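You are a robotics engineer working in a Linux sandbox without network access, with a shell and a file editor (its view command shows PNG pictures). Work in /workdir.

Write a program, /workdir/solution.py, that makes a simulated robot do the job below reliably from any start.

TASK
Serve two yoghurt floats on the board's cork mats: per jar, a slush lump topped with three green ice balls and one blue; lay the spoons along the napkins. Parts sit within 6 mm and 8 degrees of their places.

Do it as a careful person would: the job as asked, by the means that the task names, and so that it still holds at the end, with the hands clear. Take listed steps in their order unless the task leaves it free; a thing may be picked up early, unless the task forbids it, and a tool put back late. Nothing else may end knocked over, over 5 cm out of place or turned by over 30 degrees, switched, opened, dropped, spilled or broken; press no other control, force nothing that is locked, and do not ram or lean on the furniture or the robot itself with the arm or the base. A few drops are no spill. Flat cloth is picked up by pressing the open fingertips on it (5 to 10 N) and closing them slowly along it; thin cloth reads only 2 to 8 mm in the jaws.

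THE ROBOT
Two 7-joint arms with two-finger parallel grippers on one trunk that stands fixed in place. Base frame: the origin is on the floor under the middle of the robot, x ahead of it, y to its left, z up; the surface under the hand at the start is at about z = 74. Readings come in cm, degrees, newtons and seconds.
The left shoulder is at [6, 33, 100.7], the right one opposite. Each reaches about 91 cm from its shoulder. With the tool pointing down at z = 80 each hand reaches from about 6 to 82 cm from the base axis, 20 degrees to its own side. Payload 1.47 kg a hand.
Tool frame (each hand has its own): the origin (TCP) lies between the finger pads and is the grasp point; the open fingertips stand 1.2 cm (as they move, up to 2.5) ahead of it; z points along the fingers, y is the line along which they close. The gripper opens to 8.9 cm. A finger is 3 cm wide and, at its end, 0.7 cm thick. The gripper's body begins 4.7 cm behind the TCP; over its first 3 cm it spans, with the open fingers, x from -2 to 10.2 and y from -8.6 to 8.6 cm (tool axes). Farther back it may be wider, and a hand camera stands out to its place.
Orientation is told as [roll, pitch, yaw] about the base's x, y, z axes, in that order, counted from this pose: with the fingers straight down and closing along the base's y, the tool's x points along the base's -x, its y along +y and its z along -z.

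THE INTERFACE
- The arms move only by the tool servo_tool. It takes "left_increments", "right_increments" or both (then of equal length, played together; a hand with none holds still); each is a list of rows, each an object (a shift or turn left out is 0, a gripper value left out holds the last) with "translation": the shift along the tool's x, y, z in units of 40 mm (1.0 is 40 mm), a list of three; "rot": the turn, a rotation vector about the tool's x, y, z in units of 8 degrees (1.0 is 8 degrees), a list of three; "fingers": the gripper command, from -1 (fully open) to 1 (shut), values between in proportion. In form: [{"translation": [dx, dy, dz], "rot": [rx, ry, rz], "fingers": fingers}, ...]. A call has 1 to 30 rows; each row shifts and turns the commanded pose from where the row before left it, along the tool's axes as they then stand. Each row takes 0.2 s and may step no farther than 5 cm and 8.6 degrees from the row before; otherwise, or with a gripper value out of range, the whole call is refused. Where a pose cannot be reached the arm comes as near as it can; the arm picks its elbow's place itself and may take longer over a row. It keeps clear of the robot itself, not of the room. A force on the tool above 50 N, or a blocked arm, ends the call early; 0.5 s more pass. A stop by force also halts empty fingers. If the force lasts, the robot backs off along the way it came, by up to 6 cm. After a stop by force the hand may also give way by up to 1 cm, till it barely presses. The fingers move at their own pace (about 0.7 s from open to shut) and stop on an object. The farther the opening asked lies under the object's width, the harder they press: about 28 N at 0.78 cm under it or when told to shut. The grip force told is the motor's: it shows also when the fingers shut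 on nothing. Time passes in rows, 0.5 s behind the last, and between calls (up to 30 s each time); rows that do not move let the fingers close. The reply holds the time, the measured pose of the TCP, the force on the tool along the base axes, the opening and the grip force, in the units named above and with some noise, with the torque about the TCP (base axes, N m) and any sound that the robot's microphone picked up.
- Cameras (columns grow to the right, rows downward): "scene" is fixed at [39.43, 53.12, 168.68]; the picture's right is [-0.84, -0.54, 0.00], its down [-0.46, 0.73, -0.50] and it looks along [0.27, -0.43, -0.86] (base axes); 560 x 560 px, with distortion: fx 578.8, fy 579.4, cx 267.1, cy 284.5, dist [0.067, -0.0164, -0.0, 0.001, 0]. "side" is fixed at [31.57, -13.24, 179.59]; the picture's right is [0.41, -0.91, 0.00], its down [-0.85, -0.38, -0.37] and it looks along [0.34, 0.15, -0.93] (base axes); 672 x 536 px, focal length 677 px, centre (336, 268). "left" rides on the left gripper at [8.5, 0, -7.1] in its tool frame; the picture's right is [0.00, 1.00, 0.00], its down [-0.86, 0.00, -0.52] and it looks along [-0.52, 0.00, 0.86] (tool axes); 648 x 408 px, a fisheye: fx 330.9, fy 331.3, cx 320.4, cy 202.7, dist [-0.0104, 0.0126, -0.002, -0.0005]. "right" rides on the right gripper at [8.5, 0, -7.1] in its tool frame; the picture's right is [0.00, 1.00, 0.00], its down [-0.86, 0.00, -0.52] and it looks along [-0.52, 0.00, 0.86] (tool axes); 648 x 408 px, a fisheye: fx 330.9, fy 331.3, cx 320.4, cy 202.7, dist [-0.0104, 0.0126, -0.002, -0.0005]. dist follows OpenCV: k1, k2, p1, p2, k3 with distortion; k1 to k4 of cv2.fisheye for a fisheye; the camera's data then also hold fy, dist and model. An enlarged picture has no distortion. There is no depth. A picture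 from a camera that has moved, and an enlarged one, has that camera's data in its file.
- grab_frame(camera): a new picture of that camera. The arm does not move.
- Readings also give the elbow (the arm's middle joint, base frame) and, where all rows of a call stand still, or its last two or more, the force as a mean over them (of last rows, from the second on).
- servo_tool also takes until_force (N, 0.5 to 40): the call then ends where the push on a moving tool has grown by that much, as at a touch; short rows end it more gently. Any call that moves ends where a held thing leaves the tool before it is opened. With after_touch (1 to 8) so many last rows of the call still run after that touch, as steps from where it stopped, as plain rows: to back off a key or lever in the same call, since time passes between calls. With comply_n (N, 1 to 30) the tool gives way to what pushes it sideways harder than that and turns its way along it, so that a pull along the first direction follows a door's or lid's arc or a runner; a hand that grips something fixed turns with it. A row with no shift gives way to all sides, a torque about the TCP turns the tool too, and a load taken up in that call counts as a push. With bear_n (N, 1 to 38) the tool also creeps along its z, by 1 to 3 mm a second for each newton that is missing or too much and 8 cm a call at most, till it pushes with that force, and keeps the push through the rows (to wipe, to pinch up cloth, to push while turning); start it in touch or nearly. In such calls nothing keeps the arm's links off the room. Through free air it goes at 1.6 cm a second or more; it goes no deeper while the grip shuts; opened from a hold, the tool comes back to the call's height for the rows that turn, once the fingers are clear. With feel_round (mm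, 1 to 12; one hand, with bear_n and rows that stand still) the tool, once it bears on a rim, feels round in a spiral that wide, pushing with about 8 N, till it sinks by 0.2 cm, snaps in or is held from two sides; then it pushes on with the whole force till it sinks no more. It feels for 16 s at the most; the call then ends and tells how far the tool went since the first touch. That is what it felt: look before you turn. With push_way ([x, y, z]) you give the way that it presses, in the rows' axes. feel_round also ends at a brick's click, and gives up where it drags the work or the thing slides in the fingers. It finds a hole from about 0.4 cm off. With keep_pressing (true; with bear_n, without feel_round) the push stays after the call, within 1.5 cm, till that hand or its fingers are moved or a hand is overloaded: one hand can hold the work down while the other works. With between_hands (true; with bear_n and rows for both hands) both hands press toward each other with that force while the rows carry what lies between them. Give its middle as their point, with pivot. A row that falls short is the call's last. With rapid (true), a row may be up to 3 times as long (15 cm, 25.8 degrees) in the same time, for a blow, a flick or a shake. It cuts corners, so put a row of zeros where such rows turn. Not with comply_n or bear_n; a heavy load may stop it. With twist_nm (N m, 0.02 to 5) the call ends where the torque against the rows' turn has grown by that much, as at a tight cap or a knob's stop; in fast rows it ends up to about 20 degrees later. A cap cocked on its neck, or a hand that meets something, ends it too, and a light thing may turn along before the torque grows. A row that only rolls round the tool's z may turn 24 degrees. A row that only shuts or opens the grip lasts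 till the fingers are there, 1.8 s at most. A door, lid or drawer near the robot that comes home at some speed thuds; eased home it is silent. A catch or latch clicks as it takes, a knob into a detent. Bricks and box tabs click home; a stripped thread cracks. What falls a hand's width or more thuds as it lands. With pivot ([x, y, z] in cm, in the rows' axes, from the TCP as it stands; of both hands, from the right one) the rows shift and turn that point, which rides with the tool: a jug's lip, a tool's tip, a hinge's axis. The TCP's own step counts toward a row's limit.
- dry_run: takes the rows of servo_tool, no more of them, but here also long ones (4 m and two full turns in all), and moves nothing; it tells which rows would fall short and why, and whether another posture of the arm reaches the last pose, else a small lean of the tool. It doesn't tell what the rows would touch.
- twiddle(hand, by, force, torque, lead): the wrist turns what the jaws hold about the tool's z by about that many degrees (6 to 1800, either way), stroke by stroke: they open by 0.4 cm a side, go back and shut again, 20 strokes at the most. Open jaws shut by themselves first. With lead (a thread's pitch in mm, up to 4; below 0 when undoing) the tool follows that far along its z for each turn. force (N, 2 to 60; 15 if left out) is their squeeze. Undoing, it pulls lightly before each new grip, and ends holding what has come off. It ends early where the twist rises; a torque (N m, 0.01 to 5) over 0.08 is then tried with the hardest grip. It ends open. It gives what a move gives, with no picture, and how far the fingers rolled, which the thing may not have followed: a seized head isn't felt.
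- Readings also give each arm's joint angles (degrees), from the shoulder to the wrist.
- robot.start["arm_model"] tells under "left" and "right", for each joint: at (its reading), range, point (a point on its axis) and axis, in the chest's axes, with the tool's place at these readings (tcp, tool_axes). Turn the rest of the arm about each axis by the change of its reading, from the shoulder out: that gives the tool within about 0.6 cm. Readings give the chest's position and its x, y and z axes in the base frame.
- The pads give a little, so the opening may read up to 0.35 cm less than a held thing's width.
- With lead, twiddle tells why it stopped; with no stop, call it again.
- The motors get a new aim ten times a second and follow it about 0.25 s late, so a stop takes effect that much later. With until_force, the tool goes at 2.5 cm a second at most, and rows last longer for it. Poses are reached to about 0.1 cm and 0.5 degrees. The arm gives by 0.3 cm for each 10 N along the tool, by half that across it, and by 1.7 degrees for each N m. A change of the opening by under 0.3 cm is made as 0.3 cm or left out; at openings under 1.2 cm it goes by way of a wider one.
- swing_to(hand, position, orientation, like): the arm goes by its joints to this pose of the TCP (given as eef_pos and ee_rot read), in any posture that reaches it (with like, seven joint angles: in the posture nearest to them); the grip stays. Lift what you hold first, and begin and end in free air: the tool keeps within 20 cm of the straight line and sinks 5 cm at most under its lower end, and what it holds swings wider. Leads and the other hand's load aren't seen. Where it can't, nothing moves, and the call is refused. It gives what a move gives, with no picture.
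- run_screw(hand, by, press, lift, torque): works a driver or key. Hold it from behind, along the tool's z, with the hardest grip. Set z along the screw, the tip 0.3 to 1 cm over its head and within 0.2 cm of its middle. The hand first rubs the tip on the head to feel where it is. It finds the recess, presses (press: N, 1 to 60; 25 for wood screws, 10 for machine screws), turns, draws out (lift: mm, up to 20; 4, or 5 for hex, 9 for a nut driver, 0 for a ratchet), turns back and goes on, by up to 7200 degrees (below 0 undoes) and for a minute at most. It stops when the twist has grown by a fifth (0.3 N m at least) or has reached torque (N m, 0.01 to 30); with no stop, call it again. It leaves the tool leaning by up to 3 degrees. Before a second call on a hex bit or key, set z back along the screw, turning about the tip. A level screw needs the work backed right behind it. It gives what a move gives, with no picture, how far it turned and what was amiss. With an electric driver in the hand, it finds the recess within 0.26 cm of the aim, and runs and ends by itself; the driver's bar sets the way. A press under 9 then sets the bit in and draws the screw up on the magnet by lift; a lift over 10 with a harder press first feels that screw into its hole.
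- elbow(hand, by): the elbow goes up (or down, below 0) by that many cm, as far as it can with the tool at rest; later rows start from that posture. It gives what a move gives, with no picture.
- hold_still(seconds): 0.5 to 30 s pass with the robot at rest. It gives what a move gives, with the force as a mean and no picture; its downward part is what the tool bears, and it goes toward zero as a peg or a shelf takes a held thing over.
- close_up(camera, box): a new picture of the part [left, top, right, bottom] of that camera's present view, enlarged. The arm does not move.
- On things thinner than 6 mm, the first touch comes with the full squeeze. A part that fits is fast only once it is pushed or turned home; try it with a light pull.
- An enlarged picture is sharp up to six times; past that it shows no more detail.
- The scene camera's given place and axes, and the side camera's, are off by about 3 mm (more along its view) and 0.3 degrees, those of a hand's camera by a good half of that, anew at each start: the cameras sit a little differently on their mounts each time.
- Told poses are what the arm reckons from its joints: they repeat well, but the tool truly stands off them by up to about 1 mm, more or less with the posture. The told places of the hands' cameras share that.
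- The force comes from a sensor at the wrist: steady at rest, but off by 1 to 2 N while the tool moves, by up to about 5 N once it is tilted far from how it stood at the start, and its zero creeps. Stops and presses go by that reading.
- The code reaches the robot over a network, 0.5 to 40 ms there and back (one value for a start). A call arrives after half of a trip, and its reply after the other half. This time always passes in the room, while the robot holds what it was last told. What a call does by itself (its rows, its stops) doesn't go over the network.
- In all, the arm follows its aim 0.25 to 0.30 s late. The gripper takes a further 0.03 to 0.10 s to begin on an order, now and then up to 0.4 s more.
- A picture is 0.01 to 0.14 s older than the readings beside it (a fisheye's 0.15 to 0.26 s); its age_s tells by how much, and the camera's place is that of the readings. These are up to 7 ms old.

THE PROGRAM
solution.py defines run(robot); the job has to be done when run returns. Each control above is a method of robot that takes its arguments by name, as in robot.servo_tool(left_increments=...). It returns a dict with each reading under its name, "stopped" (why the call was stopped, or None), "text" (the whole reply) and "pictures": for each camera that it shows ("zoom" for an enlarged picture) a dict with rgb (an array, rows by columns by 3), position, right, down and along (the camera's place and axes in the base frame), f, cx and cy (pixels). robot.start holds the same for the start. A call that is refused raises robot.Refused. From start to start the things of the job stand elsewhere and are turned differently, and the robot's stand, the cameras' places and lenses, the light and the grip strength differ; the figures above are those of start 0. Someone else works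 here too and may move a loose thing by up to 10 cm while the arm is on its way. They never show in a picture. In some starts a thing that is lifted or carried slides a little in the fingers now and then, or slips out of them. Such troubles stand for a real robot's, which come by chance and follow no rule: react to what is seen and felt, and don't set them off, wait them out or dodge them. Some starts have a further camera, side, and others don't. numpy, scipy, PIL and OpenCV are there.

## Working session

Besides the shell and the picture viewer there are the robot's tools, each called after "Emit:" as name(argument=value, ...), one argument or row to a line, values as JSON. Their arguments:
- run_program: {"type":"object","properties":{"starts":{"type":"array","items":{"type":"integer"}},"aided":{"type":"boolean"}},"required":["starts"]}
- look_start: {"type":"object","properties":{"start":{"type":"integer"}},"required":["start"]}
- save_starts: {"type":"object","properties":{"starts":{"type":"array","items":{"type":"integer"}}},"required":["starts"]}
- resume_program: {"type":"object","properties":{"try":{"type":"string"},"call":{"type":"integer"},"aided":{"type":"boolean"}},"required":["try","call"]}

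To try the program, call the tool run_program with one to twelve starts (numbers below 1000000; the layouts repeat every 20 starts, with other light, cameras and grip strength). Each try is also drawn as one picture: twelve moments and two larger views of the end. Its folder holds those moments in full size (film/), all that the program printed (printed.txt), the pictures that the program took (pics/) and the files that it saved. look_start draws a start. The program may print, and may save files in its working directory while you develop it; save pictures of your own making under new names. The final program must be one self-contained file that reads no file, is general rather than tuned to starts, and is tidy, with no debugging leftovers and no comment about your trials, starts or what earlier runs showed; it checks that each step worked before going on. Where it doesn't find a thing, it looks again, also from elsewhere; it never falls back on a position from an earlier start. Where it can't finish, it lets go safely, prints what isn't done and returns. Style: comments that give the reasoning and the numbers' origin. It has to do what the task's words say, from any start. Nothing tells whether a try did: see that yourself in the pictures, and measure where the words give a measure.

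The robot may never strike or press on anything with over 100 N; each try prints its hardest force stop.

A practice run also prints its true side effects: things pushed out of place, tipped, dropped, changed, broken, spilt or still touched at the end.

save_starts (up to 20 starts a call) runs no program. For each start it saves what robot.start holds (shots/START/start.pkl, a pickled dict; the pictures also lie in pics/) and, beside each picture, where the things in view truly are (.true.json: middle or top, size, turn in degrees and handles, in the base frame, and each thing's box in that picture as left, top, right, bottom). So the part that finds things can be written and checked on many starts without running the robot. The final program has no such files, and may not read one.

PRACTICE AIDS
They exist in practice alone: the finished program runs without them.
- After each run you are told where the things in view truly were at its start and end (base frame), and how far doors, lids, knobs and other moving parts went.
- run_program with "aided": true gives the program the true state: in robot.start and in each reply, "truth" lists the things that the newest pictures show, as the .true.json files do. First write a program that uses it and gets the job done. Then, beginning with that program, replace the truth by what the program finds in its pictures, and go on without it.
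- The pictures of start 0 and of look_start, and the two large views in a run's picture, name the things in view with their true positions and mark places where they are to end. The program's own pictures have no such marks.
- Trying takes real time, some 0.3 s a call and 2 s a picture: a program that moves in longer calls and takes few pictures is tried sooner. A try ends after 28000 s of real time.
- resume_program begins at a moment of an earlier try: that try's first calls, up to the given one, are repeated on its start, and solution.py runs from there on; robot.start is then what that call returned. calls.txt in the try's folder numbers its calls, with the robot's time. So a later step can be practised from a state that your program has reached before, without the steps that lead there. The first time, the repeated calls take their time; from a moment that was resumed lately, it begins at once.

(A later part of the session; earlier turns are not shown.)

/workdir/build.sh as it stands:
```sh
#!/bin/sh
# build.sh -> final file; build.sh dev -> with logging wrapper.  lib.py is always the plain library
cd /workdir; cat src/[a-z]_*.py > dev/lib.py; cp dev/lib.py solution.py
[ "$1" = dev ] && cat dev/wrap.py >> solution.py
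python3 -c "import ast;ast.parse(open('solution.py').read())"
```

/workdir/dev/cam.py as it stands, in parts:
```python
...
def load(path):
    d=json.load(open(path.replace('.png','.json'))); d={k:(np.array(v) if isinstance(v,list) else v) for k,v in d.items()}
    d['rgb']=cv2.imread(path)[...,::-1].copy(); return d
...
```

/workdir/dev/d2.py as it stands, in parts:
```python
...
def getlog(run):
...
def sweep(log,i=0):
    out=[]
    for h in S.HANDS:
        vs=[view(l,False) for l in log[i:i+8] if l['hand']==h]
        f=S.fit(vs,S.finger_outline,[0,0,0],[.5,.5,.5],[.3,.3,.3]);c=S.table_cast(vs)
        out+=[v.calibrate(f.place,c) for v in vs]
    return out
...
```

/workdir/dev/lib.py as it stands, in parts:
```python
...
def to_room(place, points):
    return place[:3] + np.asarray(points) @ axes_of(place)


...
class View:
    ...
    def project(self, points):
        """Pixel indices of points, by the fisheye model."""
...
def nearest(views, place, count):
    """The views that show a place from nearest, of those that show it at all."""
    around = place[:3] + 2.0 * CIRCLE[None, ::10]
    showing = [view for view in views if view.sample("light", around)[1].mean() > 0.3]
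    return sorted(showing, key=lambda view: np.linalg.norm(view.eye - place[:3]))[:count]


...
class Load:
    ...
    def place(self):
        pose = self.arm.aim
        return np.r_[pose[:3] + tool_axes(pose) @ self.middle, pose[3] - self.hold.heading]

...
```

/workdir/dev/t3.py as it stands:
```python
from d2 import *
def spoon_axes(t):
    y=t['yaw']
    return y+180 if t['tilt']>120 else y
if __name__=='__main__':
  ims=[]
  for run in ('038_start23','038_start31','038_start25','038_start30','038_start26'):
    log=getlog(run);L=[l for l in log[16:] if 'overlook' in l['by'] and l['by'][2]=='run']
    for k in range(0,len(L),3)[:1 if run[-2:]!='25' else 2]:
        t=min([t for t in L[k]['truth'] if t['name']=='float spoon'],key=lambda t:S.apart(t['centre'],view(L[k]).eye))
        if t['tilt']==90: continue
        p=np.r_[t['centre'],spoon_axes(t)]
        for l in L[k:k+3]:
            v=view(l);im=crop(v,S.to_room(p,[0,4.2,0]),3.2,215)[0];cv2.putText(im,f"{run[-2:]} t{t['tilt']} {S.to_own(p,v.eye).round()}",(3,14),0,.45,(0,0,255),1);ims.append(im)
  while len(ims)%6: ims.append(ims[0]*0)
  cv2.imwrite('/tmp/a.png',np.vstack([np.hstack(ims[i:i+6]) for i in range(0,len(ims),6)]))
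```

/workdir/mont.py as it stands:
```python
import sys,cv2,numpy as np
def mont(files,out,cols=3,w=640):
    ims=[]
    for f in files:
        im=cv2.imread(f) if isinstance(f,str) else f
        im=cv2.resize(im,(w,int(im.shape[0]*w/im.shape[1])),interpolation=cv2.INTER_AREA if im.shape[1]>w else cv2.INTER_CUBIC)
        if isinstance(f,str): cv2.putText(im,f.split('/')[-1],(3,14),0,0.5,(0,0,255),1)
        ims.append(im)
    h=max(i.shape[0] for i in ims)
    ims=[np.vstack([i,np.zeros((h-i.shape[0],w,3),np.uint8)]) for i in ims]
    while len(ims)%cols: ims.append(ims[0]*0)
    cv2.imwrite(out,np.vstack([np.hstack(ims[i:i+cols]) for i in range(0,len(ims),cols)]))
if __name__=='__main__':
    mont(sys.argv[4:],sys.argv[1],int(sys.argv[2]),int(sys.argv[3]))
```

```bash
cd /workdir && sed -n 1,340p src/f_job.py
```

```text
# ---------------------------------------------------------------------------------------------
# The job.

# Places of the left camera (x, y, heading, tilt) that between them show the working area; the
# right one takes their mirror images, in an order that keeps the two hands apart.
SURVEY = ((44.0, 38.0, 0.0, 18.0), (69.0, 38.0, 0.0, 26.0), (70.0, 12.0, -10.0, 26.0),
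          (45.0, 12.0, -10.0, 18.0))
SURVEY_ORDER = ((0, 0), (1, 1), (2, 1), (1, 2), (0, 3), (3, 0))
SURVEY_HEIGHT = 111.0
ABOVE = {"jar": 19.0, "spoon": 24.0}      # a camera this far above them has its fingers clear


@dataclass(eq=False)
class Slot:
    """One place of the finished dish, as an offset from the board or from a jar's slot."""
    name: str
    kind: str
    offset: tuple
    jar: "Slot" = None
    waiting: tuple = None     # a ball's offset until its jar is full
    thing: Thing = None

    def goal(self, board, waiting=False):
        jar = self.jar and self.jar.thing
        base = board if jar is None else np.r_[jar.place[:3], board[3]]
        return Goal(np.r_[to_room(base, self.waiting if waiting else self.offset), board[3]], jar)

    def suits(self, thing, board, within):
        """Whether a thing lies that near this place, and a spoon turned by as little."""
        goal = self.goal(board).place
        turned = abs(wrap(thing.place[3] - goal[3])) * (self.kind == "spoon")
        off = max(apart(thing.place, goal), (turned + thing.tilt) / 13.0)
        return thing.kind == self.kind and off < within


def recipe():
    """The slots in the card's order."""
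    jars = [Slot(f"jar {n}", "jar", (u, 0.0, HALF["jar"] - MAT_DEPTH)) for n, u in enumerate(MATS, 1)]
    lumps = [Slot(f"lump in {jar.name}", "lump", (0.0, 0.0, LUMP_IN_JAR), jar) for jar in jars]
    on_lump = [0.0, 0.0, LUMP_IN_JAR + HALF["lump"] + HALF["green"]]
    balls = [Slot(f"{kind} ball in {jar.name}", kind, TOPPING_RADIUS * unit(angle) + on_lump, jar,
                  AT_WALL * unit(waiting) + on_lump)
             for jar in jars for kind, angle, waiting in TOPPING]
    spoons = [Slot(f"spoon {n}", "spoon", ((box[0] + box[1]) / 2, 0.1, HALF["spoon"]))
              for n, box in enumerate(NAPKINS, 1)]
    return jars + lumps + balls + spoons


@dataclass
class Load:
    """A thing in the fingers."""
    arm: Arm
    thing: Thing
    hold: Hold
    middle: np.ndarray        # its middle in the tool frame
    gap: float                # the opening with it there

    def place(self):
        pose = self.arm.aim
        return np.r_[pose[:3] + tool_axes(pose) @ self.middle, pose[3] - self.hold.heading]

    def points(self):
        return to_room(self.place(), skin(self.thing.kind))


class Job:
    def __init__(self, robot):
        self.robot, self.link = robot, Link(robot)
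        self.arms = [Arm(self.link, hand) for hand in HANDS]
        self.room, self.slots = Room(), recipe()
        self.tuning = {}          # for each arm, its camera's shift and colour cast
        self.load = None
        self.strokes = 60         # strokes left to mend with; a lump or a ball takes up to three

    def note(self, *what):
        pass

    # Looking.

    def photo(self, arm):
        arm.settle()
        picture = self.robot.grab_frame(camera=arm.hand)["pictures"][arm.hand]
        return View(picture, arm.aim, arm.gap)

    def look(self, arm):
        return self.photo(arm).calibrate(*self.tuning[arm])

    def sweep(self):
        """Views of the whole table; the first sweep also calibrates the cameras."""
        photos = {arm: {} for arm in self.arms}
        for arm in self.arms:
            if arm.askew():
                self.park(arm)
        for pair in SURVEY_ORDER:
            ways = {}
            for arm, k in zip(self.arms, pair):
                x, y, heading, tilt = SURVEY[k]
                side = SIDE[arm.hand]
                pose = pose_with([x, side * y, SURVEY_HEIGHT], CAMERA, side * heading, tilt)
                ways[arm] = arm.steps([pose], 4.0)
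            if self.link.play(ways):
                raise Trouble("an arm was stopped while looking the table over")
            for arm, k in zip(self.arms, pair):
                if k not in photos[arm]:
                    photos[arm][k] = self.photo(arm)
        views = []
        for arm in self.arms:
            own = list(photos[arm].values())
            if arm not in self.tuning:
                shift = fit(own, finger_outline, [0.0] * 3, [0.5] * 3, [0.3] * 3).place
                self.tuning[arm] = shift, table_cast(own)
            views += [view.calibrate(*self.tuning[arm]) for view in own]
        return views

    def hide_jars(self, view):
        for thing in self.room.things:
            if thing.kind == "jar" and thing.served:
                view.hide(to_room(thing.place, skin("jar")))

    def survey(self):
        """Note anew where everything lies that is not served yet."""
        room, views = self.room, self.sweep()
        bare, room.area = bare_table(views)
        room.card = find_card(views, room.area)
        if room.card is not None:
            room.area &= over_box(room.card, (0.0, 99.0, -CARD_HALF, CARD_HALF), level(TABLE)) > 1.0
        for view in views:
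            hide_card(view, room.card)
            self.hide_jars(view)
        yaws = np.arange(0.0, 360.0, 6.0) if room.board is None else (
            room.board[3] + np.arange(-48.0, 49.0, 6.0))
        board = find_board(views, room.area, yaws)
        if board is None:
            raise Trouble("the board is not in view")
        room.board = board
        known = {kind: [thing.place for thing in room.loose(kind)] for kind in KINDS}
        room.things = [thing for thing in room.things if thing.served]
        for kind in KINDS:
            count = sum(slot.kind == kind for slot in self.missing())
            if count:
                places = [place for place in find(views, kind, room.area, known=known[kind])
                          if all(apart(place, thing.place) > 1.5 for thing in room.things if thing.served)]
                room.things += [Thing(kind, place) for place in places[:count]]
        room.map_clutter(views, bare)
        for thing in room.things:
            if not thing.served:
                thing.place = room.resting(thing.kind, thing.place)
                for slot in self.missing():
                    if slot.jar is None and slot.suits(thing, board, 0.7):
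                        slot.thing, thing.served = thing, True

    def overlook(self, arm, point, height, heading=None):
        """A view straight down on a point, from at least that far above it."""
        heading = arm.aim[3] if heading is None else heading
        options = np.array(list(itertools.product(np.arange(-180.0, 181.0, 15.0),
                                                  (16.0, 24.0, 32.0, 40.0), (0.0, 2.0, 4.0))))
        poses = np.array([pose_with(point + [0.0, 0.0, height + higher], CAMERA, heading + turn, tilt)
                          for turn, tilt, higher in options])
        gap = None if self.load else OPEN
        scores = rate(self.room, arm, poses, *self.bulk(arm, gap))
        scores -= np.abs(options - [0.0, 16.0, 0.0]) @ [0.02, 0.02, 0.1]
        if not np.isfinite(scores.max()):
            raise Trouble("no view from above can be reached")
        self.travel(arm, poses[scores.argmax()], gap)
        return self.look(arm)

    def look_past_jars(self, arm, thing):
        """A view of a thing, or None if too much of it is seen through a served jar."""
        view, points = self.look(arm), to_room(thing.place, skin(thing.kind))[None]
        shown = view.sample("light", points)[1].sum()
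        self.hide_jars(view)
        return view if view.sample("light", points)[1].sum() > 0.7 * shown else None

    def check_load(self, stopped=None):
        """Make sure that the load is still held as it was taken."""
        load = self.load
        kind, gap = load.thing.kind, load.arm.gap
        low, high = JAWS[kind].holding
        if "left the tool" in (stopped or "") or not low < gap < high:
            self.load = None
            raise Trouble(f"the {kind} is not in the fingers")
        slide = 4.0 * (load.gap - gap)        # a jar narrows by 0.25 cm for each cm of its height
        if kind == "jar" and slide > 1.0:
            load.middle -= slide * UP @ tool_axes(load.arm.aim)
            load.gap = gap
            raise Trouble("the jar slid down in the fingers")

    def carries_jar(self):
        return self.load is not None and self.load.thing.kind == "jar"

    # Moving.

    def bulk(self, arm, gap=None):
        """The hand with its load as tool-frame points, and the things that are part of it."""
        cloud = np.vstack(gripper(arm.gap if gap is None else gap))
        if self.load is None:
            return cloud, ()
        held = (self.load.points() - arm.aim[:3]) @ tool_axes(arm.aim)
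        return np.vstack([cloud, held]), (self.load.thing,)

    def go(self, arm, *way, step=4.0, gap=None):
        """Move through free air, and make sure of having arrived with the load."""
        poses = arm.steps(way, step)
        # A jar that slips is caught again by its neck, and that ends no call.  It goes in legs of
        # two rows, so that it is not dragged far before the opening shows it.
        leg = 2 if self.carries_jar() else len(poses)
        for first in range(0, len(poses), leg):
            stopped = arm.play(poses[first:first + leg], gap)
            if self.load:
                self.check_load(stopped)
            if stopped:
                break
        if stopped or np.linalg.norm(arm.measured()[:3] - way[-1][:3]) > 1.5:
            raise Trouble(f"the {arm.hand} arm did not arrive: {stopped}")

    def go_round(self, arm, pose, gap=None):
        """Go to a pose by a way that keeps clear of everything."""
        # Tilted further at mid range, the tool lines up with the forearm and the wrist flips.
        upright = apart(arm.aim, pose) > 12.0 and not self.carries_jar()
        tilts = (24.0, 90.0) if upright else (90.0,)
        heights, step = (TRAVEL, TRAVEL + 5.0), 4.0
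        if self.load:
            # Low and slowly: what slips out from under 4 cm stays upright, and a ball that is
            # lost at 10 cm/s rolls less than 5 cm.  A jar needs room to slide unnoticed.
            hanging = arm.aim[2] - self.load.points()[:, 2].min() + 0.7 * self.carries_jar()
            heights, step = hanging + BOARD_TOP + np.array([0.9, 2.3, 4.3, 10.3, 14.0]), 2.0
        cloud, skip = self.bulk(arm, gap)
        first, *way = route(self.room, arm, pose, cloud, heights, tilts, skip)
        if first[2] > arm.aim[2] + 0.1:
            self.go(arm, first, step=step / 2)
        self.go(arm, *way, step=step, gap=gap)

    def travel(self, arm, pose, gap=None):
        """The same, with a second try in the arm's best posture.  A swing would spill a jar."""
        try:
            self.go_round(arm, pose, gap)
        except OutOfReach:
            if self.carries_jar():
                raise
            arm.rise(arm.home[2])
            arm.swing_home()
            self.go_round(arm, pose, gap)

    def park(self, arm):
        """Stand aside, high and on the arm's own side."""
        if np.abs(arm.aim - arm.home).max() > 2.0:
            self.travel(arm, arm.home, OPEN)
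        if arm.askew():
            arm.swing_home()

    def make_ready(self, arm):
        """Leave the table to this arm, in a posture from which it reaches all of its range."""
        for other in self.arms:
            if other is not arm or arm.askew():
                self.park(other)

    def nearest_arm(self, place):
        return min(self.arms, key=lambda arm: apart(arm.shoulder, place))

    # Taking and putting.

    def take(self, plan):
        arm, thing, kind = plan.arm, plan.thing, plan.thing.kind
        jaws = JAWS[kind]

        def grasp():
            return pose_for(arm, kind, plan.hold, Goal(thing.place))

        def sighted(views):
            found = refit(views, kind, thing.place)
            if found is None:
                raise Trouble(f"the {kind} is not where it was")
            return self.room.resting(kind, found.place)

        far = None
        if kind != "jar":         # only from straight above does a rim show evenly all round
            self.travel(arm, raised(grasp()), OPEN)
            far = self.look_past_jars(arm, thing)
        far = far or self.overlook(arm, thing.place[:3], ABOVE["jar"], grasp()[3])
        thing.place = sighted([far])
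        # A second look, with the fingertips just above it, is as late as a look can be.
        above = {"jar": 7.0, "spoon": 5.0}.get(kind, 3.5)
        self.travel(arm, shifted(grasp(), [0.0, 0.0, above]), max(jaws.wide, 5.0))
        near = self.look_past_jars(arm, thing)
        if near:
            place = sighted([near])
            if apart(place, thing.place) > 0.5:
                thing.place = place
            elif kind != "jar":
                thing.place = sighted([far, near])
        pose = grasp()
        self.go(arm, shifted(pose, [0.0, 0.0, above - 0.7]), gap=jaws.wide)
        if arm.feel(pose, 4.0, 0.3):
            if arm.aim[2] > pose[2] + 0.45:
                raise Trouble(f"the fingers met something on the way down to the {kind}")
            arm.move(shifted(arm.aim, [0.0, 0.0, 0.3]))
        arm.grip(jaws.asked)
        if self.room.on_rest(kind, thing.place) and arm.gap < jaws.holding[0]:
            # It has fallen beside the forks, onto the rest's foot or the table.
            arm.grip(jaws.wide)
            arm.feel(shifted(pose, -2.0 * UP), 3.0, 0.15)
            arm.move(shifted(arm.aim, 0.2 * UP))
            thing.place[2] += arm.aim[2] - pose[2]
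            arm.grip(jaws.asked)
        arm.settle()
        middle = (thing.place[:3] - arm.aim[:3]) @ tool_axes(arm.aim)
        middle[1] = 0.0           # the jaws centre it
        self.load = Load(arm, thing, plan.hold, middle, arm.gap)
        self.check_load()

    def put_pose(self, goal):
        """The best pose for the load at the goal."""
        load = self.load
        kind, family = load.thing.kind, load.hold.family
        choices = [hold for hold in holds(kind) if hold.family == family]
        best = ranked(self.room, load.arm, load.thing, goal, choices, load.middle)
        if not best:
            raise Trouble(f"the {kind} can't be brought to its place")
        return pose_for(load.arm, kind, best[family][1], goal, load.middle)

    def release(self):
        arm, thing = self.load.arm, self.load.thing
        thing.place, self.load = self.load.place(), None
        arm.grip(JAWS[thing.kind].loose)
        self.go(arm, shifted(arm.aim, [0.0, 0.0, 6.5 if thing.kind == "jar" else 3.0]), step=1.5)

    def set_down(self, pose):
        """Lower the load till it stands, and let it go."""
        arm, kind = self.load.arm, self.load.thing.kind
        near = shifted(pose, [0.0, 0.0, 0.9])
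        met = arm.feel(near, 4.0, 0.4)
        if not met:
            arm.trim(near)
            met = arm.feel(shifted(pose, [0.0, 0.0, -0.6]), 2.0, 0.1)
        self.note("down", met, arm.aim - pose)
        if met and arm.aim[2] > pose[2] + 1.5:
            raise Trouble(f"the {kind} met something on the way down")
        self.release()
```

```bash
cd /workdir && sed -n 341,700p src/f_job.py; cat dev/wrap.py dev/d2.py dev/rep.sh dev/ed.py
```

```text
    def put_on_table(self, goal):
        pose = self.put_pose(goal)
        self.travel(self.load.arm, shifted(pose, [0.0, 0.0, 2.0]))
        self.set_down(pose)

    def put_on_board(self, slot):
        arm = self.load.arm
        pose = self.put_pose(slot.goal(self.room.board))
        self.travel(arm, shifted(pose, [0.0, 0.0, 2.0]))
        view = self.look(arm)
        view.hide(self.load.points())
        self.sight_board(view)
        self.set_down(pose)

    def put_in_jar(self, slot):
        load, room, jar = self.load, self.room, slot.jar.thing
        arm = load.arm
        view = self.overlook(arm, jar.place[:3], ABOVE["jar"], self.put_pose(slot.goal(room.board))[3])
        slide = slide_of(view, slot.kind, load.middle)
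        self.note("inhand", load.middle, slide, slide_of.last.agree)
        if slide is None and slot.kind in BALLS:      # round a ball the jaws read as when empty
            raise Trouble(f"the {slot.kind} does not show between the fingers")
        if slide and abs(slide) > 0.3:                # less than that is the measure's scatter
            load.middle[2] += slide
        view.hide(load.points())
        self.sight_jar(view, jar)
        goal = slot.goal(room.board)
        if slot.kind in BALLS:
            goal = drop_point(goal, self.balls_in(slot.jar))
        pose = self.put_pose(goal)
        above = shifted(pose, [0.0, 0.0, 2.5 if slot.kind == "lump" else 0.8])
        self.go(arm, raised(above, min(arm.aim[2], TRAVEL)), above, step=2.0)
        if arm.feel(pose, 3.0, 0.2):
            self.note("touch", arm.aim - pose)
            pose[2] = arm.aim[2] + 0.1
        arm.trim(pose)
        self.note("aim", load.place()[:3] - jar.place[:3], goal.place[:2] - jar.place[:2], [round(apart(o.thing.place, load.place()), 2) for o in self.within(slot.jar)[1:] if o.thing])
        self.release()

    def roll_over(self, spoon):
        """Give a spoon that lies wrong side up a quarter turn, or first bring it to where that can
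        be done.  It slides rather than rolls under a finger, so it goes from hand to hand."""
        room, (giver, taker) = self.room, self.arms
        passing = plan_pass(room, self.arms, spoon, spoon.place, 0.0)
        if passing is None:
            spots = (spot for spot in free_spots(room, spoon)
                     if plan_pass(room, self.arms, spoon, spot.place, 2.0))
            plans = [plan_move(room, self.arms, [spoon], spot) for spot in itertools.islice(spots, 4)]
            plan = max(filter(None, plans), key=lambda plan: plan.score, default=None)
            if plan is None:
                raise Trouble("there is no room to turn a spoon over")
            self.make_ready(plan.arm)
            self.take(plan)
            self.put_on_table(plan.goal)
            return
        (first_hold, giving), (hold, taking) = passing
        place = spoon.place
        self.make_ready(giver)
        self.take(Plan(0.0, giver, spoon, first_hold, None))
        self.go(giver, shifted(giver.aim, 2.5 * UP), giving, step=1.0)
        self.load = None          # from this height, it may be let go if anything goes wrong
        self.travel(taker, drawn_back(taking, 10.0), JAWS["green"].wide)
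        if taker.feel(taking, 4.0, 0.4):
            raise Trouble("the fingers met something on the way to the spoon")
        taker.grip(JAWS["spoon"].asked)
        giver.grip(JAWS["spoon"].wide)
        self.go(giver, drawn_back(giver.aim, 10.0), step=1.5)
        self.park(giver)
        self.load = Load(taker, spoon, hold, hold.middle, taker.gap)
        self.check_load()
        pose = pose_for(taker, "spoon", hold, Goal(place))
        self.go(taker, shifted(pose, 2.5 * UP), step=1.0)
        self.set_down(pose)
        self.look_at_put(taker, spoon, place)     # from its edge it mostly falls right side up

    # Checking and mending.

    def within(self, jar_slot):
        """The slots of a jar, the lump's first."""
        return [slot for slot in self.slots if slot.jar is jar_slot]

    def balls_in(self, jar_slot):
        return [slot.thing for slot in self.within(jar_slot)[1:] if slot.thing]

    def sight_board(self, view):
        """The board's place as a near view shows it, which is twice as exact as the survey's."""
        self.hide_jars(view)
        board = fit_board([view], self.room.board, 0.6)
        self.note("board", board.place - self.room.board, board.agree, board.cover)
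        if board.cover < 0.2:     # a jar in the hand can hide nearly all of it
            return self.room.board
        if board.agree < 0.5 or apart(board.place, self.room.board) > 0.9:
            raise Trouble("the board is not where it was")
        return board.place

    def sight_jar(self, view, jar):
        rim = fit([view], outline_of("jar"), jar.place, (1.0, 1.0, 0.0, 0.0), (2.0, 2.0, 0.02, 0.04))
        self.note("rim", (rim.place - jar.place)[:2], rim.agree, rim.cover)
        if rim.agree < 0.6:
            raise Trouble("a jar is not where it was")
        jar.place[:2] = rim.place[:2]

    def look_at_put(self, arm, thing, place):
        """See how a jar or spoon lies that was put at a place; returns the view."""
        view = self.overlook(arm, place[:3], ABOVE[thing.kind])
        seen = sight_put(view, thing.kind, place)
        if seen is None:
            self.disown(thing)
            raise Trouble(f"the {thing.kind} is not where it was put")
        thing.place, thing.tilt = self.room.resting(thing.kind, seen.place), seen.tilt
        return view

    def disown(self, thing):
        """Count a jar or spoon as loose again."""
        thing.served = False
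        for slot in self.slots:
            if slot.thing is thing:
                slot.thing = None

    def check_on_board(self, arm, slot, within):
        """Look at a served jar or spoon.  If it is not that near its place, it is loose again."""
        room, thing = self.room, slot.thing
        view = self.look_at_put(arm, thing, slot.goal(room.board).place)
        room.board = self.sight_board(view)       # in one picture, the camera's errors cancel
        self.note("check", slot.name, thing.place - slot.goal(room.board).place, thing.tilt)
        if not slot.suits(thing, room.board, within):
            self.disown(thing)

    def look_into(self, arm, jar_slot, heading):
        """The balls in a jar, by kind; while there are none, its lump."""
        jar = jar_slot.thing
        view = self.overlook(arm, jar.place[:3], ABOVE["jar"], heading)
        self.sight_jar(view, jar)
        mouth = np.hypot(MAP_X - jar.place[0], MAP_Y - jar.place[1]) < MOUTH - 0.5
        floor = jar.place[2] + LUMP_IN_JAR + HALF["lump"]
        seen = {kind: [Thing(kind, np.r_[place[:2], floor + HALF[kind], 0.0], True)
                       for place in find([view], kind, mouth, floor)] for kind in BALLS}
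        if not any(seen.values()):
            seen["lump"] = find_sunk_lump(view, jar.place, self.within(jar_slot)[0].thing)
        return seen

    def take_stock(self, arm, jar_slot):
        """See what lies in a jar, and match it to the jar's slots."""
        room, jar, within = self.room, jar_slot.thing, self.within(jar_slot)
        known = [slot.kind for slot in within if slot.thing]
        for turn in (0.0, 90.0):      # if something seems to be gone, another side may show it
            seen = self.look_into(arm, jar_slot, arm.aim[3] + turn * np.sign(arm.bearing(jar.place) - arm.aim[3]))
            if all(len(things) >= known.count(kind) for kind, things in seen.items()):
                break
        # Balls can't pass one another, so they are matched in their order from the blue one on.
        blue_goal = within[-1].goal(room.board).place
        blue = seen["blue"][0].place if seen["blue"] else blue_goal

        def after(first, place):
            return (direction(jar.place, place) - direction(jar.place, first)) % 360.0

        for kind, things in seen.items():
            slots = [slot for slot in within if slot.kind == kind]
            misfit = [[(after(blue, thing.place) - after(blue_goal, slot.goal(room.board).place)) ** 2
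                       for thing in things] for slot in slots]
            for slot in slots:
                slot.thing = None
            for i, j in zip(*optimize.linear_sum_assignment(misfit)):
                slots[i].thing = things[j]
        self.note("stock", *[(slot.thing.place - jar.place)[:2] for slot in within if slot.thing], "off", *[round(apart(slot.thing.place, slot.goal(room.board).place), 2) for slot in within if slot.thing], [(slot.thing.place[3], slot.thing.tilt) for slot in within[:1] if slot.thing and slot.thing.tilt])

    def stroke(self, arm, kind, first, last):
        """Rest the shut fingertips lightly on what lies under the first pose, and draw them on."""
        self.travel(arm, raised(first), 0.0)
        self.go(arm, shifted(first, [0.0, 0.0, 4.0 if kind == "lump" else 2.5]), step=2.0)
        near = shifted(first, [0.0, 0.0, 0.5])
        met = arm.feel(near, 2.5, 0.2)
        if not met:
            arm.trim(near)
            met = arm.feel(shifted(first, [0.0, 0.0, -0.6]), 1.5, 0.07)
        f0 = np.array(arm.read("contact_force")); z0 = arm.aim[2] - first[2]
        if met:
            # The stop leaves the fingers barely touching; each 0.1 cm deeper adds some 1.5 N.
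            arm.move(shifted(arm.aim, [0.0, 0.0, -0.15 if kind == "lump" else -0.07]))
            f1 = np.array(arm.read("contact_force"))
            arm.feel(arm.aim + last - first, 5.0, 0.1)
            self.note("stroke", first[3:], (last - first)[:3], z0, f0[2], f1[2], np.array(arm.read("contact_force")))
        else:
            self.note("no stroke", met, z0, f0)
        arm.rise(TRAVEL)

    def next_stroke(self, arm, jar_slot):
        """The stroke that does a jar most good, or None.  Till the last ball is in, the others
        belong against the glass, to leave room for those that are still to fall."""
        (lump, *tops), balls = self.within(jar_slot), self.balls_in(jar_slot)
        waiting = 0 < len(balls) < len(tops)
        targets = {slot.thing: slot.goal(self.room.board, waiting).place
                   for slot in (tops if balls else [lump]) if slot.thing}
        close = 0.2 if waiting else 0.3 if balls else 0.25
        jar = jar_slot.thing
        if lump.thing and lump.thing.tilt:
            poses = plan_righting(arm, jar, lump.thing)
            self.note("topple", poses)
            return poses and ("lump", *poses)
        if any(apart(thing.place, target) > close for thing, target in targets.items()):
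            for thing, by in useful_shifts(jar_slot.thing, targets):
                poses = plan_stroke(arm, jar_slot.thing, thing, set(balls) - {thing}, by)
                if poses is not None:
                    return thing.kind, *poses
            self.note("stuck")
        return None

    def tend(self, arm, jar_slot):
        """Look into a jar and shift what lies amiss, stroke by stroke."""
        if apart(arm.shoulder, jar_slot.thing.place) > 73.0:      # it would have to lean much
            arm = self.nearest_arm(jar_slot.thing.place)
        self.make_ready(arm)
        self.take_stock(arm, jar_slot)
        for _ in range(min(self.strokes, 20)):
            stroke = self.next_stroke(arm, jar_slot)
            if stroke is None:
                break
            self.strokes -= 1
            self.stroke(arm, *stroke)
            self.take_stock(arm, jar_slot)

    def review(self):
        """Look at all that is served: it may have been moved, or something has fallen in."""
        for slot in self.slots:
            if slot.thing and slot.jar is None:
                arm = self.nearest_arm(slot.thing.place)
                self.make_ready(arm)
                self.check_on_board(arm, slot, 0.5)
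                if slot.kind == "jar" and slot.thing:
                    self.tend(arm, slot)

    # The steps.

    def serve(self, slot):
        """One attempt at a slot, or at the first leg of it."""
        room = self.room
        things, goal = room.loose(slot.kind), slot.goal(room.board)
        if not things:
            raise Trouble(f"no {slot.kind} is in view")
        if slot.jar and any(other.thing and other.thing.tilt for other in self.within(slot.jar)):
            raise Trouble(f"the lump in {slot.jar.name} does not lie flat")
        for thing in things:
            if thing.tilt:
                return self.roll_over(thing)
        in_the_way = [thing for thing in things if apart(thing.place, goal.place) < 4.0]
        plan = plan_move(room, self.arms, in_the_way or things, goal)
        if plan is None:
            raise Trouble(f"no {slot.kind} can be reached")
        self.note("plan", slot.name, plan.arm.hand, plan.thing.place, plan.hold.family, plan.hold.heading, plan.hold.tilt, plan.score)
        self.make_ready(plan.arm)
        if plan.goal is goal and slot.jar is None:        # the hand's own errors then cancel
            room.board = self.sight_board(self.overlook(plan.arm, goal.place[:3], ABOVE[slot.kind]))
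        self.take(plan)
        if plan.goal is not goal:
            self.put_on_table(plan.goal)
        elif slot.jar is None:
            self.put_on_board(slot)
            slot.thing, plan.thing.served = plan.thing, True
            self.check_on_board(plan.arm, slot, 0.35)
        else:
            self.put_in_jar(slot)
            slot.thing = plan.thing
            room.things.remove(plan.thing)
            lacking = len(self.missing())
            self.tend(plan.arm, slot.jar)
            if len(self.missing()) > lacking:
                raise Trouble(f"the {slot.kind} did not land in the jar")

    def clear_hands(self):
        """Put a load back where it came from, or else straight down, and raise the open hands."""
        for _ in range(2):
            with contextlib.suppress(Trouble):
                if self.load:
                    self.put_on_table(Goal(self.load.thing.place))
        if self.load:
            arm = self.load.arm
            arm.feel(shifted(arm.aim, [0.0, 0.0, TABLE - arm.aim[2]]), 3.0, 0.3)
            self.release()
        for arm in self.arms:
            arm.sync()
            if 0.3 < arm.gap and arm.aim[2] < TRAVEL - 1.0:
                arm.grip(min(arm.gap + 1.0, OPEN))
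            arm.rise(TRAVEL + 5.0)
            arm.grip(OPEN)

    def missing(self):
        return [slot for slot in self.slots if slot.thing is None]

    def run(self):
        attempts, failures = 48, 0        # 14 things, some of them handled twice
        for _ in range(16):
            try:
                self.clear_hands()
                self.survey()
                self.review()
                while self.missing() and attempts:
                    attempts -= 1
                    self.serve(self.missing()[0])
                    self.room.blur = failures = 0
                self.review()
                if not (self.missing() and attempts):
                    break
            except (Trouble, self.robot.Refused) as trouble:
                print(f"Looking again: {trouble}.")
                self.room.blur = min(0.4 * failures, 1.0)
                failures += 1
        with contextlib.suppress(Trouble, self.robot.Refused):
            self.clear_hands()
            for arm in self.arms:
                self.park(arm)
        names = [slot.name for slot in self.slots
                 if not (slot.thing and slot.suits(slot.thing, self.room.board, 0.55))]
        print("Not done: " + ", ".join(names) if names else "Both floats are served.")


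def run(robot):
    Job(robot).run()


# dev wrapper
import json, time, traceback
np.set_printoptions(precision=2, suppress=True, linewidth=200)
LOG = []
NOTES = open('notes.txt', 'w')
_init = Trouble.__init__
def _noted(self, *a):
    _init(self, *a)
    if not isinstance(self, OutOfReach): print('TROUBLE', *a, file=NOTES)
Trouble.__init__ = _noted
class DevJob(Job):
    def photo(self, arm):
        arm.settle()
        d = self.robot.grab_frame(camera=arm.hand)
        import inspect
        fr = [f.function for f in inspect.stack()[1:5]]
        LOG.append(dict(hand=arm.hand, pose=arm.aim.tolist(), gap=arm.gap, truth=d.get('truth'), by=fr, t=d.get('time_s'),
                        tuning=[np.array(a).tolist() for a in self.tuning[arm]] if arm in self.tuning else None,
                        load=self.load and [self.load.thing.kind, self.load.middle.tolist(), self.load.hold.heading],
                        board=None if self.room.board is None else self.room.board.tolist(),
                        slots=[None if s.thing is None else s.thing.place.tolist() for s in self.slots]))
        return View(d["pictures"][arm.hand], arm.aim, arm.gap)
    def note(self, *what):
        print(f"[{len(LOG)} t{self.link.reading['time_s']:.0f}]", *[round(float(w), 2) if isinstance(w, (float, np.floating)) else tuple(map(float, w)) if isinstance(w, tuple) and np.ndim(w[0]) == 0 else w for w in what], file=NOTES, flush=True)
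    def survey(self):
        super().survey()
        self.note("survey", self.room.board, [sum(t.kind == k for t in self.room.things) for k in KINDS])
    def take(self, plan):
        super().take(plan)
        self.note("took", plan.thing.place, self.load.middle, plan.arm.gap, plan.arm.read("grip_force"))
    def release(self):
        a = self.load.arm
        self.note("release", a.aim, a.gap, a.read("grip_force"), np.array(a.read("contact_force")))
        super().release()
    def clear_hands(self):
        self.note("clear", *[a.gap for a in self.arms], self.link.reading.get("text", "")[:0])
        super().clear_hands()
_servo = Link.play
def servo(self, rows, gap=None, **o):
    try: st = _servo(self, rows, gap, **o)
    except OutOfReach:
        print("   short:", *[f'{a.hand} {w[-1].round()} {a.aim.round()} {np.round(a.read("joint angles"))} {a.slack(w[-1]):.1f}' for a, w in rows.items()], [v[-70:] for k, v in self.reading.items() if "out of reach" in k], file=NOTES)
        raise
    snd = [l for l in self.reading["text"].splitlines() if "sound" in l.lower() or "heard" in l.lower()]
    if (st and "until_force" not in o) or snd: print("   servo:", st, snd, self.reading["time_s"], file=NOTES)
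    return st
Link.play = servo
_swing = Arm.swing_home
def swing(self):
    print("   swing", self.hand, self.aim, self.read("joint angles"), file=NOTES); _swing(self)
Arm.swing_home = swing
def run(robot):
    try:
        DevJob(robot).run()
    except Exception:
        traceback.print_exc(file=NOTES); print('CRASH', traceback.format_exc()[-300:])
    json.dump(LOG, open('log.json', 'w'))
from data import *
import lib as S,time
from mont import mont
np.set_printoptions(precision=2,suppress=True,linewidth=220)
NAME={'glass jar':'jar','slush lump':'lump','green ice ball':'green','blue ice ball':'blue','float spoon':'spoon','serving board':'board'}
def getlog(run):
    run=run if run.startswith('/') else '/workdir/runs/'+run
    log=json.load(open(run+'/log.json'))
    fs=sorted(f for f in glob.glob(run+'/pics/*.png') if not os.path.basename(f).startswith('000'))
    fs.sort(key=lambda f:int(os.path.basename(f).split('_')[0]))
    if len(fs)==len(log)+1: fs=fs[1:]
    assert len(fs)==len(log),(run,len(fs),len(log))
    tun={}
    for l,f in zip(log,fs):
        l['file']=f
        if l['tuning']: tun[l['hand']]=l['tuning']
    for l in log: l['tuning']=tun.get(l['hand'])
    return log
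def view(l,cal=True):
    v=S.View(load(l['file']),np.array(l['pose']),l['gap'])
    return v.calibrate(*map(np.array,l['tuning'])) if cal else v
def sweep(log,i=0):
    out=[]
    for h in S.HANDS:
        vs=[view(l,False) for l in log[i:i+8] if l['hand']==h]
        f=S.fit(vs,S.finger_outline,[0,0,0],[.5,.5,.5],[.3,.3,.3]);c=S.table_cast(vs)
        out+=[v.calibrate(f.place,c) for v in vs]
    return out
def truths(l,kind): return [np.r_[t['centre'],t['yaw']] for t in l['truth'] or [] if NAME.get(t['name'])==kind]
def crop(v,p,r,size=300):
    c=v.project(np.array(p[:3],float));k=r*v.picture['f']/np.linalg.norm(v.eye-p[:3]);s=size/(2*k)
    M=np.array([[s,0,size/2-s*c[0]],[0,s,size/2-s*c[1]]])
    im=cv2.warpAffine(np.asarray(v.picture['rgb'])[...,::-1].copy(),M,(size,size),flags=cv2.INTER_CUBIC)
    def draw(edges,col=(0,0,255)):
        for e in edges:
            for q in v.project(e.points)[::2]: cv2.circle(im,tuple(np.rint(M@np.r_[q,1]).astype(int)),1,col,-1)
    return im,draw
#!/bin/bash
cd /workdir/dev; R=$(ls -d ../runs/$1_start*); python3 ev.py $R; for r in $R; do grep -E "TROUBLE|short|stuck|servo|no stroke|touch|Error" $r/notes.txt | cut -c1-${2:-170} | head -8 | sed "s|^|${r##*start} |"; done
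def sub(f,a,b,n=1):
    s=open(f).read();assert s.count(a)>=1,(f,a);open(f,'w').write(s.replace(a,b) if n==0 else s.replace(a,b,n))
def span(f,a,b,new):
    s=open(f).read();i=s.index(a);j=s.index(b,i);open(f,'w').write(s[:i]+new+s[j:])
A,B,C,D,E_,F=['/workdir/src/'+n+'.py' for n in ('a_head','b_arm','c_view','d_find','e_plan','f_job')]
W='/workdir/dev/wrap.py'
```

```bash
cd /workdir && ls shots | tr '\n' ' ' | head -c 600; echo; ls runs | tr '\n' ' ' | tail -c 1500; echo; python3 - <<'E'
import json,glob
f=sorted(glob.glob('shots/0/pics/*.true.json')+glob.glob('shots/0/*.true.json'))
print(f)
d=json.load(open(f[-1]))
for t in (d if isinstance(d,list) else d.get('things',d)): print({k:v for k,v in t.items() if k!='box'})
E
cat dev/data.py | head -40; cat dev/t5.py; cat dev/ev.py
```

```text
0 1 10 11 12 13 14 15 16 17 18 19 2 20 21 22 23 24 25 26 27 28 29 3 30 31 32 33 34 35 36 37 38 39 4 5 5040 5041 5042 5043 5044 5045 5046 5047 5048 5049 5050 5051 5052 5053 5054 5055 5056 5057 5058 5059 6 7 8 9 
002_start0 003_start0 004_start0 005_start3 006_start3 009_start0 010_start26 010_start5 011_start27 011_start35 011_start37 011_start5046 011_start5049 011_start5051 011_start5052 011_start5058 012_start0 012_start1 013_start3 014_start0 014_start1 014_start3 015_start21 016_start0 016_start1 016_start2 016_start4 017_start4 018_start4 019_start4 020_start0 020_start2 021_start0 021_start2 022_start106 022_start127 022_start148 022_start169 022_start190 022_start211 022_start232 022_start253 023_start106 023_start127 023_start169 024_start106 024_start127 024_start169 024_start211 025_start106 025_start127 025_start169 025_start211 026_start106 026_start127 026_start169 026_start211 027_start169 028_start169 029_start169 030_start169 031_start169 032_start169 033_start169 034_start169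 035_start169 036_start127 036_start169 036_start211 036_start232 037_start106 037_start148 037_start169 037_start190 037_start274 037_start295 037_start316 037_start337 037_start358 037_start379 037_start400 037_start421 038_start20 038_start21 038_start22 038_start23 038_start24 038_start25 038_start26 038_start27 038_start28 038_start29 038_start30 038_start31 039_start23 040_start31 041_start31 042_start31 043_start27 044_start169 044_start337 044_start442 044_start463 044_start484 044_start505 044_start526 044_start547 044_start568 044_start590 044_start611 044_start632 
['shots/0/pics/000_left.true.json', 'shots/0/pics/000_right.true.json', 'shots/0/pics/000_scene.true.json', 'shots/0/pics/000_side.true.json']
{'name': 'serving board', 'centre': [72.7, 3.4, 74.9], 'size': [32.0, 14.0, 1.7], 'yaw': 95.0, 'tilt': 0, 'foot_top_z': [74.0, 75.7]}
{'name': 'glass jar', 'centre': [70.4, 43.0, 78.6], 'size': [8.1, 8.1, 9.2], 'yaw': -114.0, 'tilt': 0, 'foot_top_z': [74.0, 83.2]}
{'name': 'slush lump', 'centre': [56.8, 40.8, 75.7], 'size': [5.0, 4.9, 2.6], 'yaw': -79.0, 'tilt': 0, 'foot_top_z': [74.4, 77.0]}
{'name': 'float spoon', 'centre': [76.9, -18.6, 76.1], 'size': [2.5, 14.2, 1.0], 'yaw': -97.0, 'tilt': 0, 'foot_top_z': [75.6, 76.6]}
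{'name': 'green ice ball', 'centre': [54.2, 3.0, 75.2], 'size': [2.4, 2.4, 2.4], 'yaw': 37.0, 'tilt': 0, 'foot_top_z': [74.0, 76.4]}
{'name': 'green ice ball', 'centre': [52.5, -37.7, 75.2], 'size': [2.4, 2.4, 2.4], 'yaw': 174.0, 'tilt': 0, 'foot_top_z': [74.0, 76.4]}
{'name': 'green ice ball', 'centre': [57.3, -3.5, 75.2], 'size': [2.4, 2.4, 2.4], 'yaw': 18.0, 'tilt': 0, 'foot_top_z': [74.0, 76.4]}
{'name': 'blue ice ball', 'centre': [52.1, -6.5, 75.2], 'size': [2.4, 2.4, 2.4], 'yaw': -139.0, 'tilt': 0, 'foot_top_z': [74.0, 76.4]}
{'name': 'glass jar', 'centre': [55.7, 18.6, 78.6], 'size': [8.1, 8.1, 9.2], 'yaw': -150.0, 'tilt': 0, 'foot_top_z': [74.0, 83.2]}
{'name': 'slush lump', 'centre': [58.3, 33.0, 75.7], 'size': [5.0, 4.9, 2.6], 'yaw': -79.0, 'tilt': 0, 'foot_top_z': [74.4, 77.0]}
{'name': 'float spoon', 'centre': [76.2, -23.8, 76.1], 'size': [2.5, 14.2, 1.0], 'yaw': -97.0, 'tilt': 0, 'foot_top_z': [75.6, 76.6]}
{'name': 'green ice ball', 'centre': [59.5, 7.4, 75.2], 'size': [2.4, 2.4, 2.4], 'yaw': 148.0, 'tilt': 0, 'foot_top_z': [74.0, 76.4]}
{'name': 'green ice ball', 'centre': [59.8, -10.2, 75.2], 'size': [2.4, 2.4, 2.4], 'yaw': 175.0, 'tilt': 0, 'foot_top_z': [74.0, 76.4]}
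{'name': 'green ice ball', 'centre': [66.6, -39.6, 75.2], 'size': [2.4, 2.4, 2.4], 'yaw': -160.0, 'tilt': 0, 'foot_top_z': [74.0, 76.4]}
{'name': 'blue ice ball', 'centre': [40.4, -5.1, 75.2], 'size': [2.4, 2.4, 2.4], 'yaw': -157.0, 'tilt': 0, 'foot_top_z': [74.0, 76.4]}
{'name': 'ice ball mould', 'centre': [60.5, -24.0, 74.4], 'size': [17.6, 10.0, 0.9], 'yaw': -90.0, 'tilt': 0, 'foot_top_z': [74.0, 74.9]}
import sys,glob,json,os,numpy as np,cv2
sys.path.insert(0,'/workdir/dev');sys.path.insert(0,'/workdir')
from cam import *
def survey(run):
    log=json.load(open(run+'/log.json'))
    fs=sorted(f for f in glob.glob(run+'/pics/*.png') if not os.path.basename(f).startswith('000'))
    assert len(fs)==len(log),(run,len(fs),len(log))
    for l,f in zip(log,fs): l['file']=f; l['pic']=load(f)
    return log
SURVEYS=sorted(glob.glob('/workdir/runs/010_*')+glob.glob('/workdir/runs/011_*'))
from d2 import *
from t3 import spoon_axes
from multiprocessing import Pool
def one(run):
    log=getlog(run);out=[]
    i=max(k for k,l in enumerate(log) if 'sweep' in l['by'])-7
    views=[view(l) for l in log[i:i+8]]
    bare,area=S.bare_table(views);card=S.find_card(views,area)
    area&=S.over_box(card,(0,99,-21,21),S.level(74.))>1
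    for v in views: S.hide_card(v,card)
    t0=time.time();P=S.find(views,'spoon',area);dt=time.time()-t0
    T={tuple(t['centre']):t for l in log[i:i+8] for t in l['truth'] if t['name']=='float spoon'}
    for t in T.values():
        p=min(P,key=lambda p:S.apart(p,t['centre'])) if P else np.zeros(4)
        s=f"{run[-7:]} n{len(P)} {dt:.0f}s tilt {t['tilt']} z {t['centre'][2]} err {p[:3]-t['centre']} yaw {p[3]:.0f}/{t['yaw']:.0f}"
        for l in log[i+8:]:
            v=view(l)
            if S.apart(v.eye,t['centre'])<.6:
                f=S.sight_on_board(v,'spoon',p)
                s+=' | None' if f is None else f" | {f.place[:3]-t['centre']} {f.place[3]:.0f} tilt {f.tilt}"
        out.append(s)
    return out
if __name__=='__main__':
    for o in Pool(2).imap(one,sorted(glob.glob('/workdir/runs/038*'))): print('\n'.join(o))
"""ev.py RUN... : final errors from the last truth in log.json"""
from d2 import *
if __name__=='__main__':
  for run in sys.argv[1:]:
    log=json.load(open(run+'/log.json'));out=[];bad=False
    b=[truths(l,'board')[0] for l in log if truths(l,'board')][-1];b[2]=75.7
    for sl in S.recipe():
        g=S.to_room(b,np.array(sl.offset)+(sl.jar.offset if sl.jar else 0))
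        for l in log[::-1]:
            c=[t for t in l['truth'] or [] if NAME.get(t['name'])==sl.kind and S.apart(t['centre'],g)<1.5]
            if c:
                t=min(c,key=lambda t:S.apart(t['centre'],g));e=np.linalg.norm(t['centre']-g);a=S.wrap(t['yaw']-b[3])
                tl=t['tilt'] if sl.kind not in S.BALLS else 0
                out.append(f"{sl.kind[0]}{e:.2f}"+(f"/{a:.0f}" if sl.kind=='spoon' else '')+(f"T{tl}" if tl>3 else ''))
                bad|=e>0.6 or tl>8 or (sl.kind=='spoon' and abs(a)>8);break
        else: out.append(sl.kind[0]+'---');bad=True
    print(run.split('/')[-1],'BAD' if bad else 'ok ',*out)
```

```bash
cd /workdir && ./build.sh dev && cat > dev/r1.py <<'E'
from d2 import *
from multiprocessing import Pool
RUNS=sorted(glob.glob('/workdir/runs/037*')+glob.glob('/workdir/runs/044*')+glob.glob('/workdir/runs/022*'))
def rect(v,place,z,half=9,px=20):
    u,w=np.meshgrid(np.arange(-half,half,1/px),-np.arange(-half,half,1/px))
    P=S.to_room(np.r_[place[:2],z,place[3]],np.stack([u,w,0*u],-1))
    return cv2.remap(np.asarray(v.picture['rgb'])[...,::-1].copy(),v.project(P),None,cv2.INTER_CUBIC)
def rest_truth(log,i=0):
    T={tuple(t['centre']):t for l in log[i:i+8] for t in l['truth'] if 'rest' in t['name']}
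    return list(T.values())
if __name__=='__main__':
    ims=[]
    for run in RUNS[::3][:8]:
        log=getlog(run);vs=sweep(log);t=rest_truth(log)
        print(run[-12:],t and {k:t[0][k] for k in ('name','centre','size','yaw')})
        p=np.r_[t[0]['centre'],t[0]['yaw']]
        for v in S.nearest(vs,p,2): ims.append(rect(v,p,74.8,9,15))
    cv2.imwrite('/tmp/a.png',np.vstack([np.hstack(ims[k:k+4]) for k in range(0,16,4)]))
E
cd dev && python3 r1.py
```

```text
022_start106 {'name': 'spoon rest', 'centre': [68.9, -26.0, 75.1], 'size': [9.0, 8.6, 2.2], 'yaw': -81.0}
022_start169 {'name': 'spoon rest', 'centre': [69.1, -29.1, 75.1], 'size': [9.0, 8.6, 2.2], 'yaw': -87.0}
022_start232 {'name': 'spoon rest', 'centre': [71.3, -20.1, 75.1], 'size': [9.0, 8.6, 2.2], 'yaw': -100.0}
037_start148 {'name': 'spoon rest', 'centre': [67.9, -33.3, 75.1], 'size': [9.0, 8.6, 2.2], 'yaw': -86.0}
037_start274 []Traceback (most recent call last):
  File "/workdir/dev/r1.py", line 16, in <module>
    p=np.r_[t[0]['centre'],t[0]['yaw']]
            ~^^^
IndexError: list index out of range
```

```bash
cd /workdir/dev && sed -i "s/^        p=np.r_\[t\[0\]\['centre'\],t\[0\]\['yaw'\]\]/        if not t: continue\n&/; s/RUNS\[::3\]\[:8\]/RUNS[::2][:12]/" r1.py && sed -i "s/^    cv2.imwrite.*/    ims+=[ims[0]*0]*16;cv2.imwrite('\/tmp\/a.png',np.vstack([np.hstack(ims[k:k+4]) for k in range(0,16,4)]))/" r1.py && python3 r1.py
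```

```text
022_start106 {'name': 'spoon rest', 'centre': [68.9, -26.0, 75.1], 'size': [9.0, 8.6, 2.2], 'yaw': -81.0}
022_start148 {'name': 'spoon rest', 'centre': [67.9, -33.3, 75.1], 'size': [9.0, 8.6, 2.2], 'yaw': -86.0}
022_start190 {'name': 'spoon rest', 'centre': [67.9, -22.6, 75.1], 'size': [9.0, 8.6, 2.2], 'yaw': -108.0}
022_start232 {'name': 'spoon rest', 'centre': [71.3, -20.1, 75.1], 'size': [9.0, 8.6, 2.2], 'yaw': -100.0}
037_start106 {'name': 'spoon rest', 'centre': [68.9, -26.0, 75.1], 'size': [9.0, 8.6, 2.2], 'yaw': -81.0}
037_start169 {'name': 'spoon rest', 'centre': [69.1, -29.1, 75.1], 'size': [9.0, 8.6, 2.2], 'yaw': -87.0}
037_start274 []
037_start316 []
037_start358 {'name': 'spoon rest', 'centre': [69.0, -22.5, 75.1], 'size': [9.0, 8.6, 2.2], 'yaw': -88.0}
037_start400 []
044_start169 {'name': 'spoon rest', 'centre': [69.1, -29.1, 75.1], 'size': [9.0, 8.6, 2.2], 'yaw': -87.0}
044_start442 {'name': 'spoon rest', 'centre': [73.0, -25.9, 75.1], 'size': [9.0, 8.6, 2.2], 'yaw': -91.0}
```

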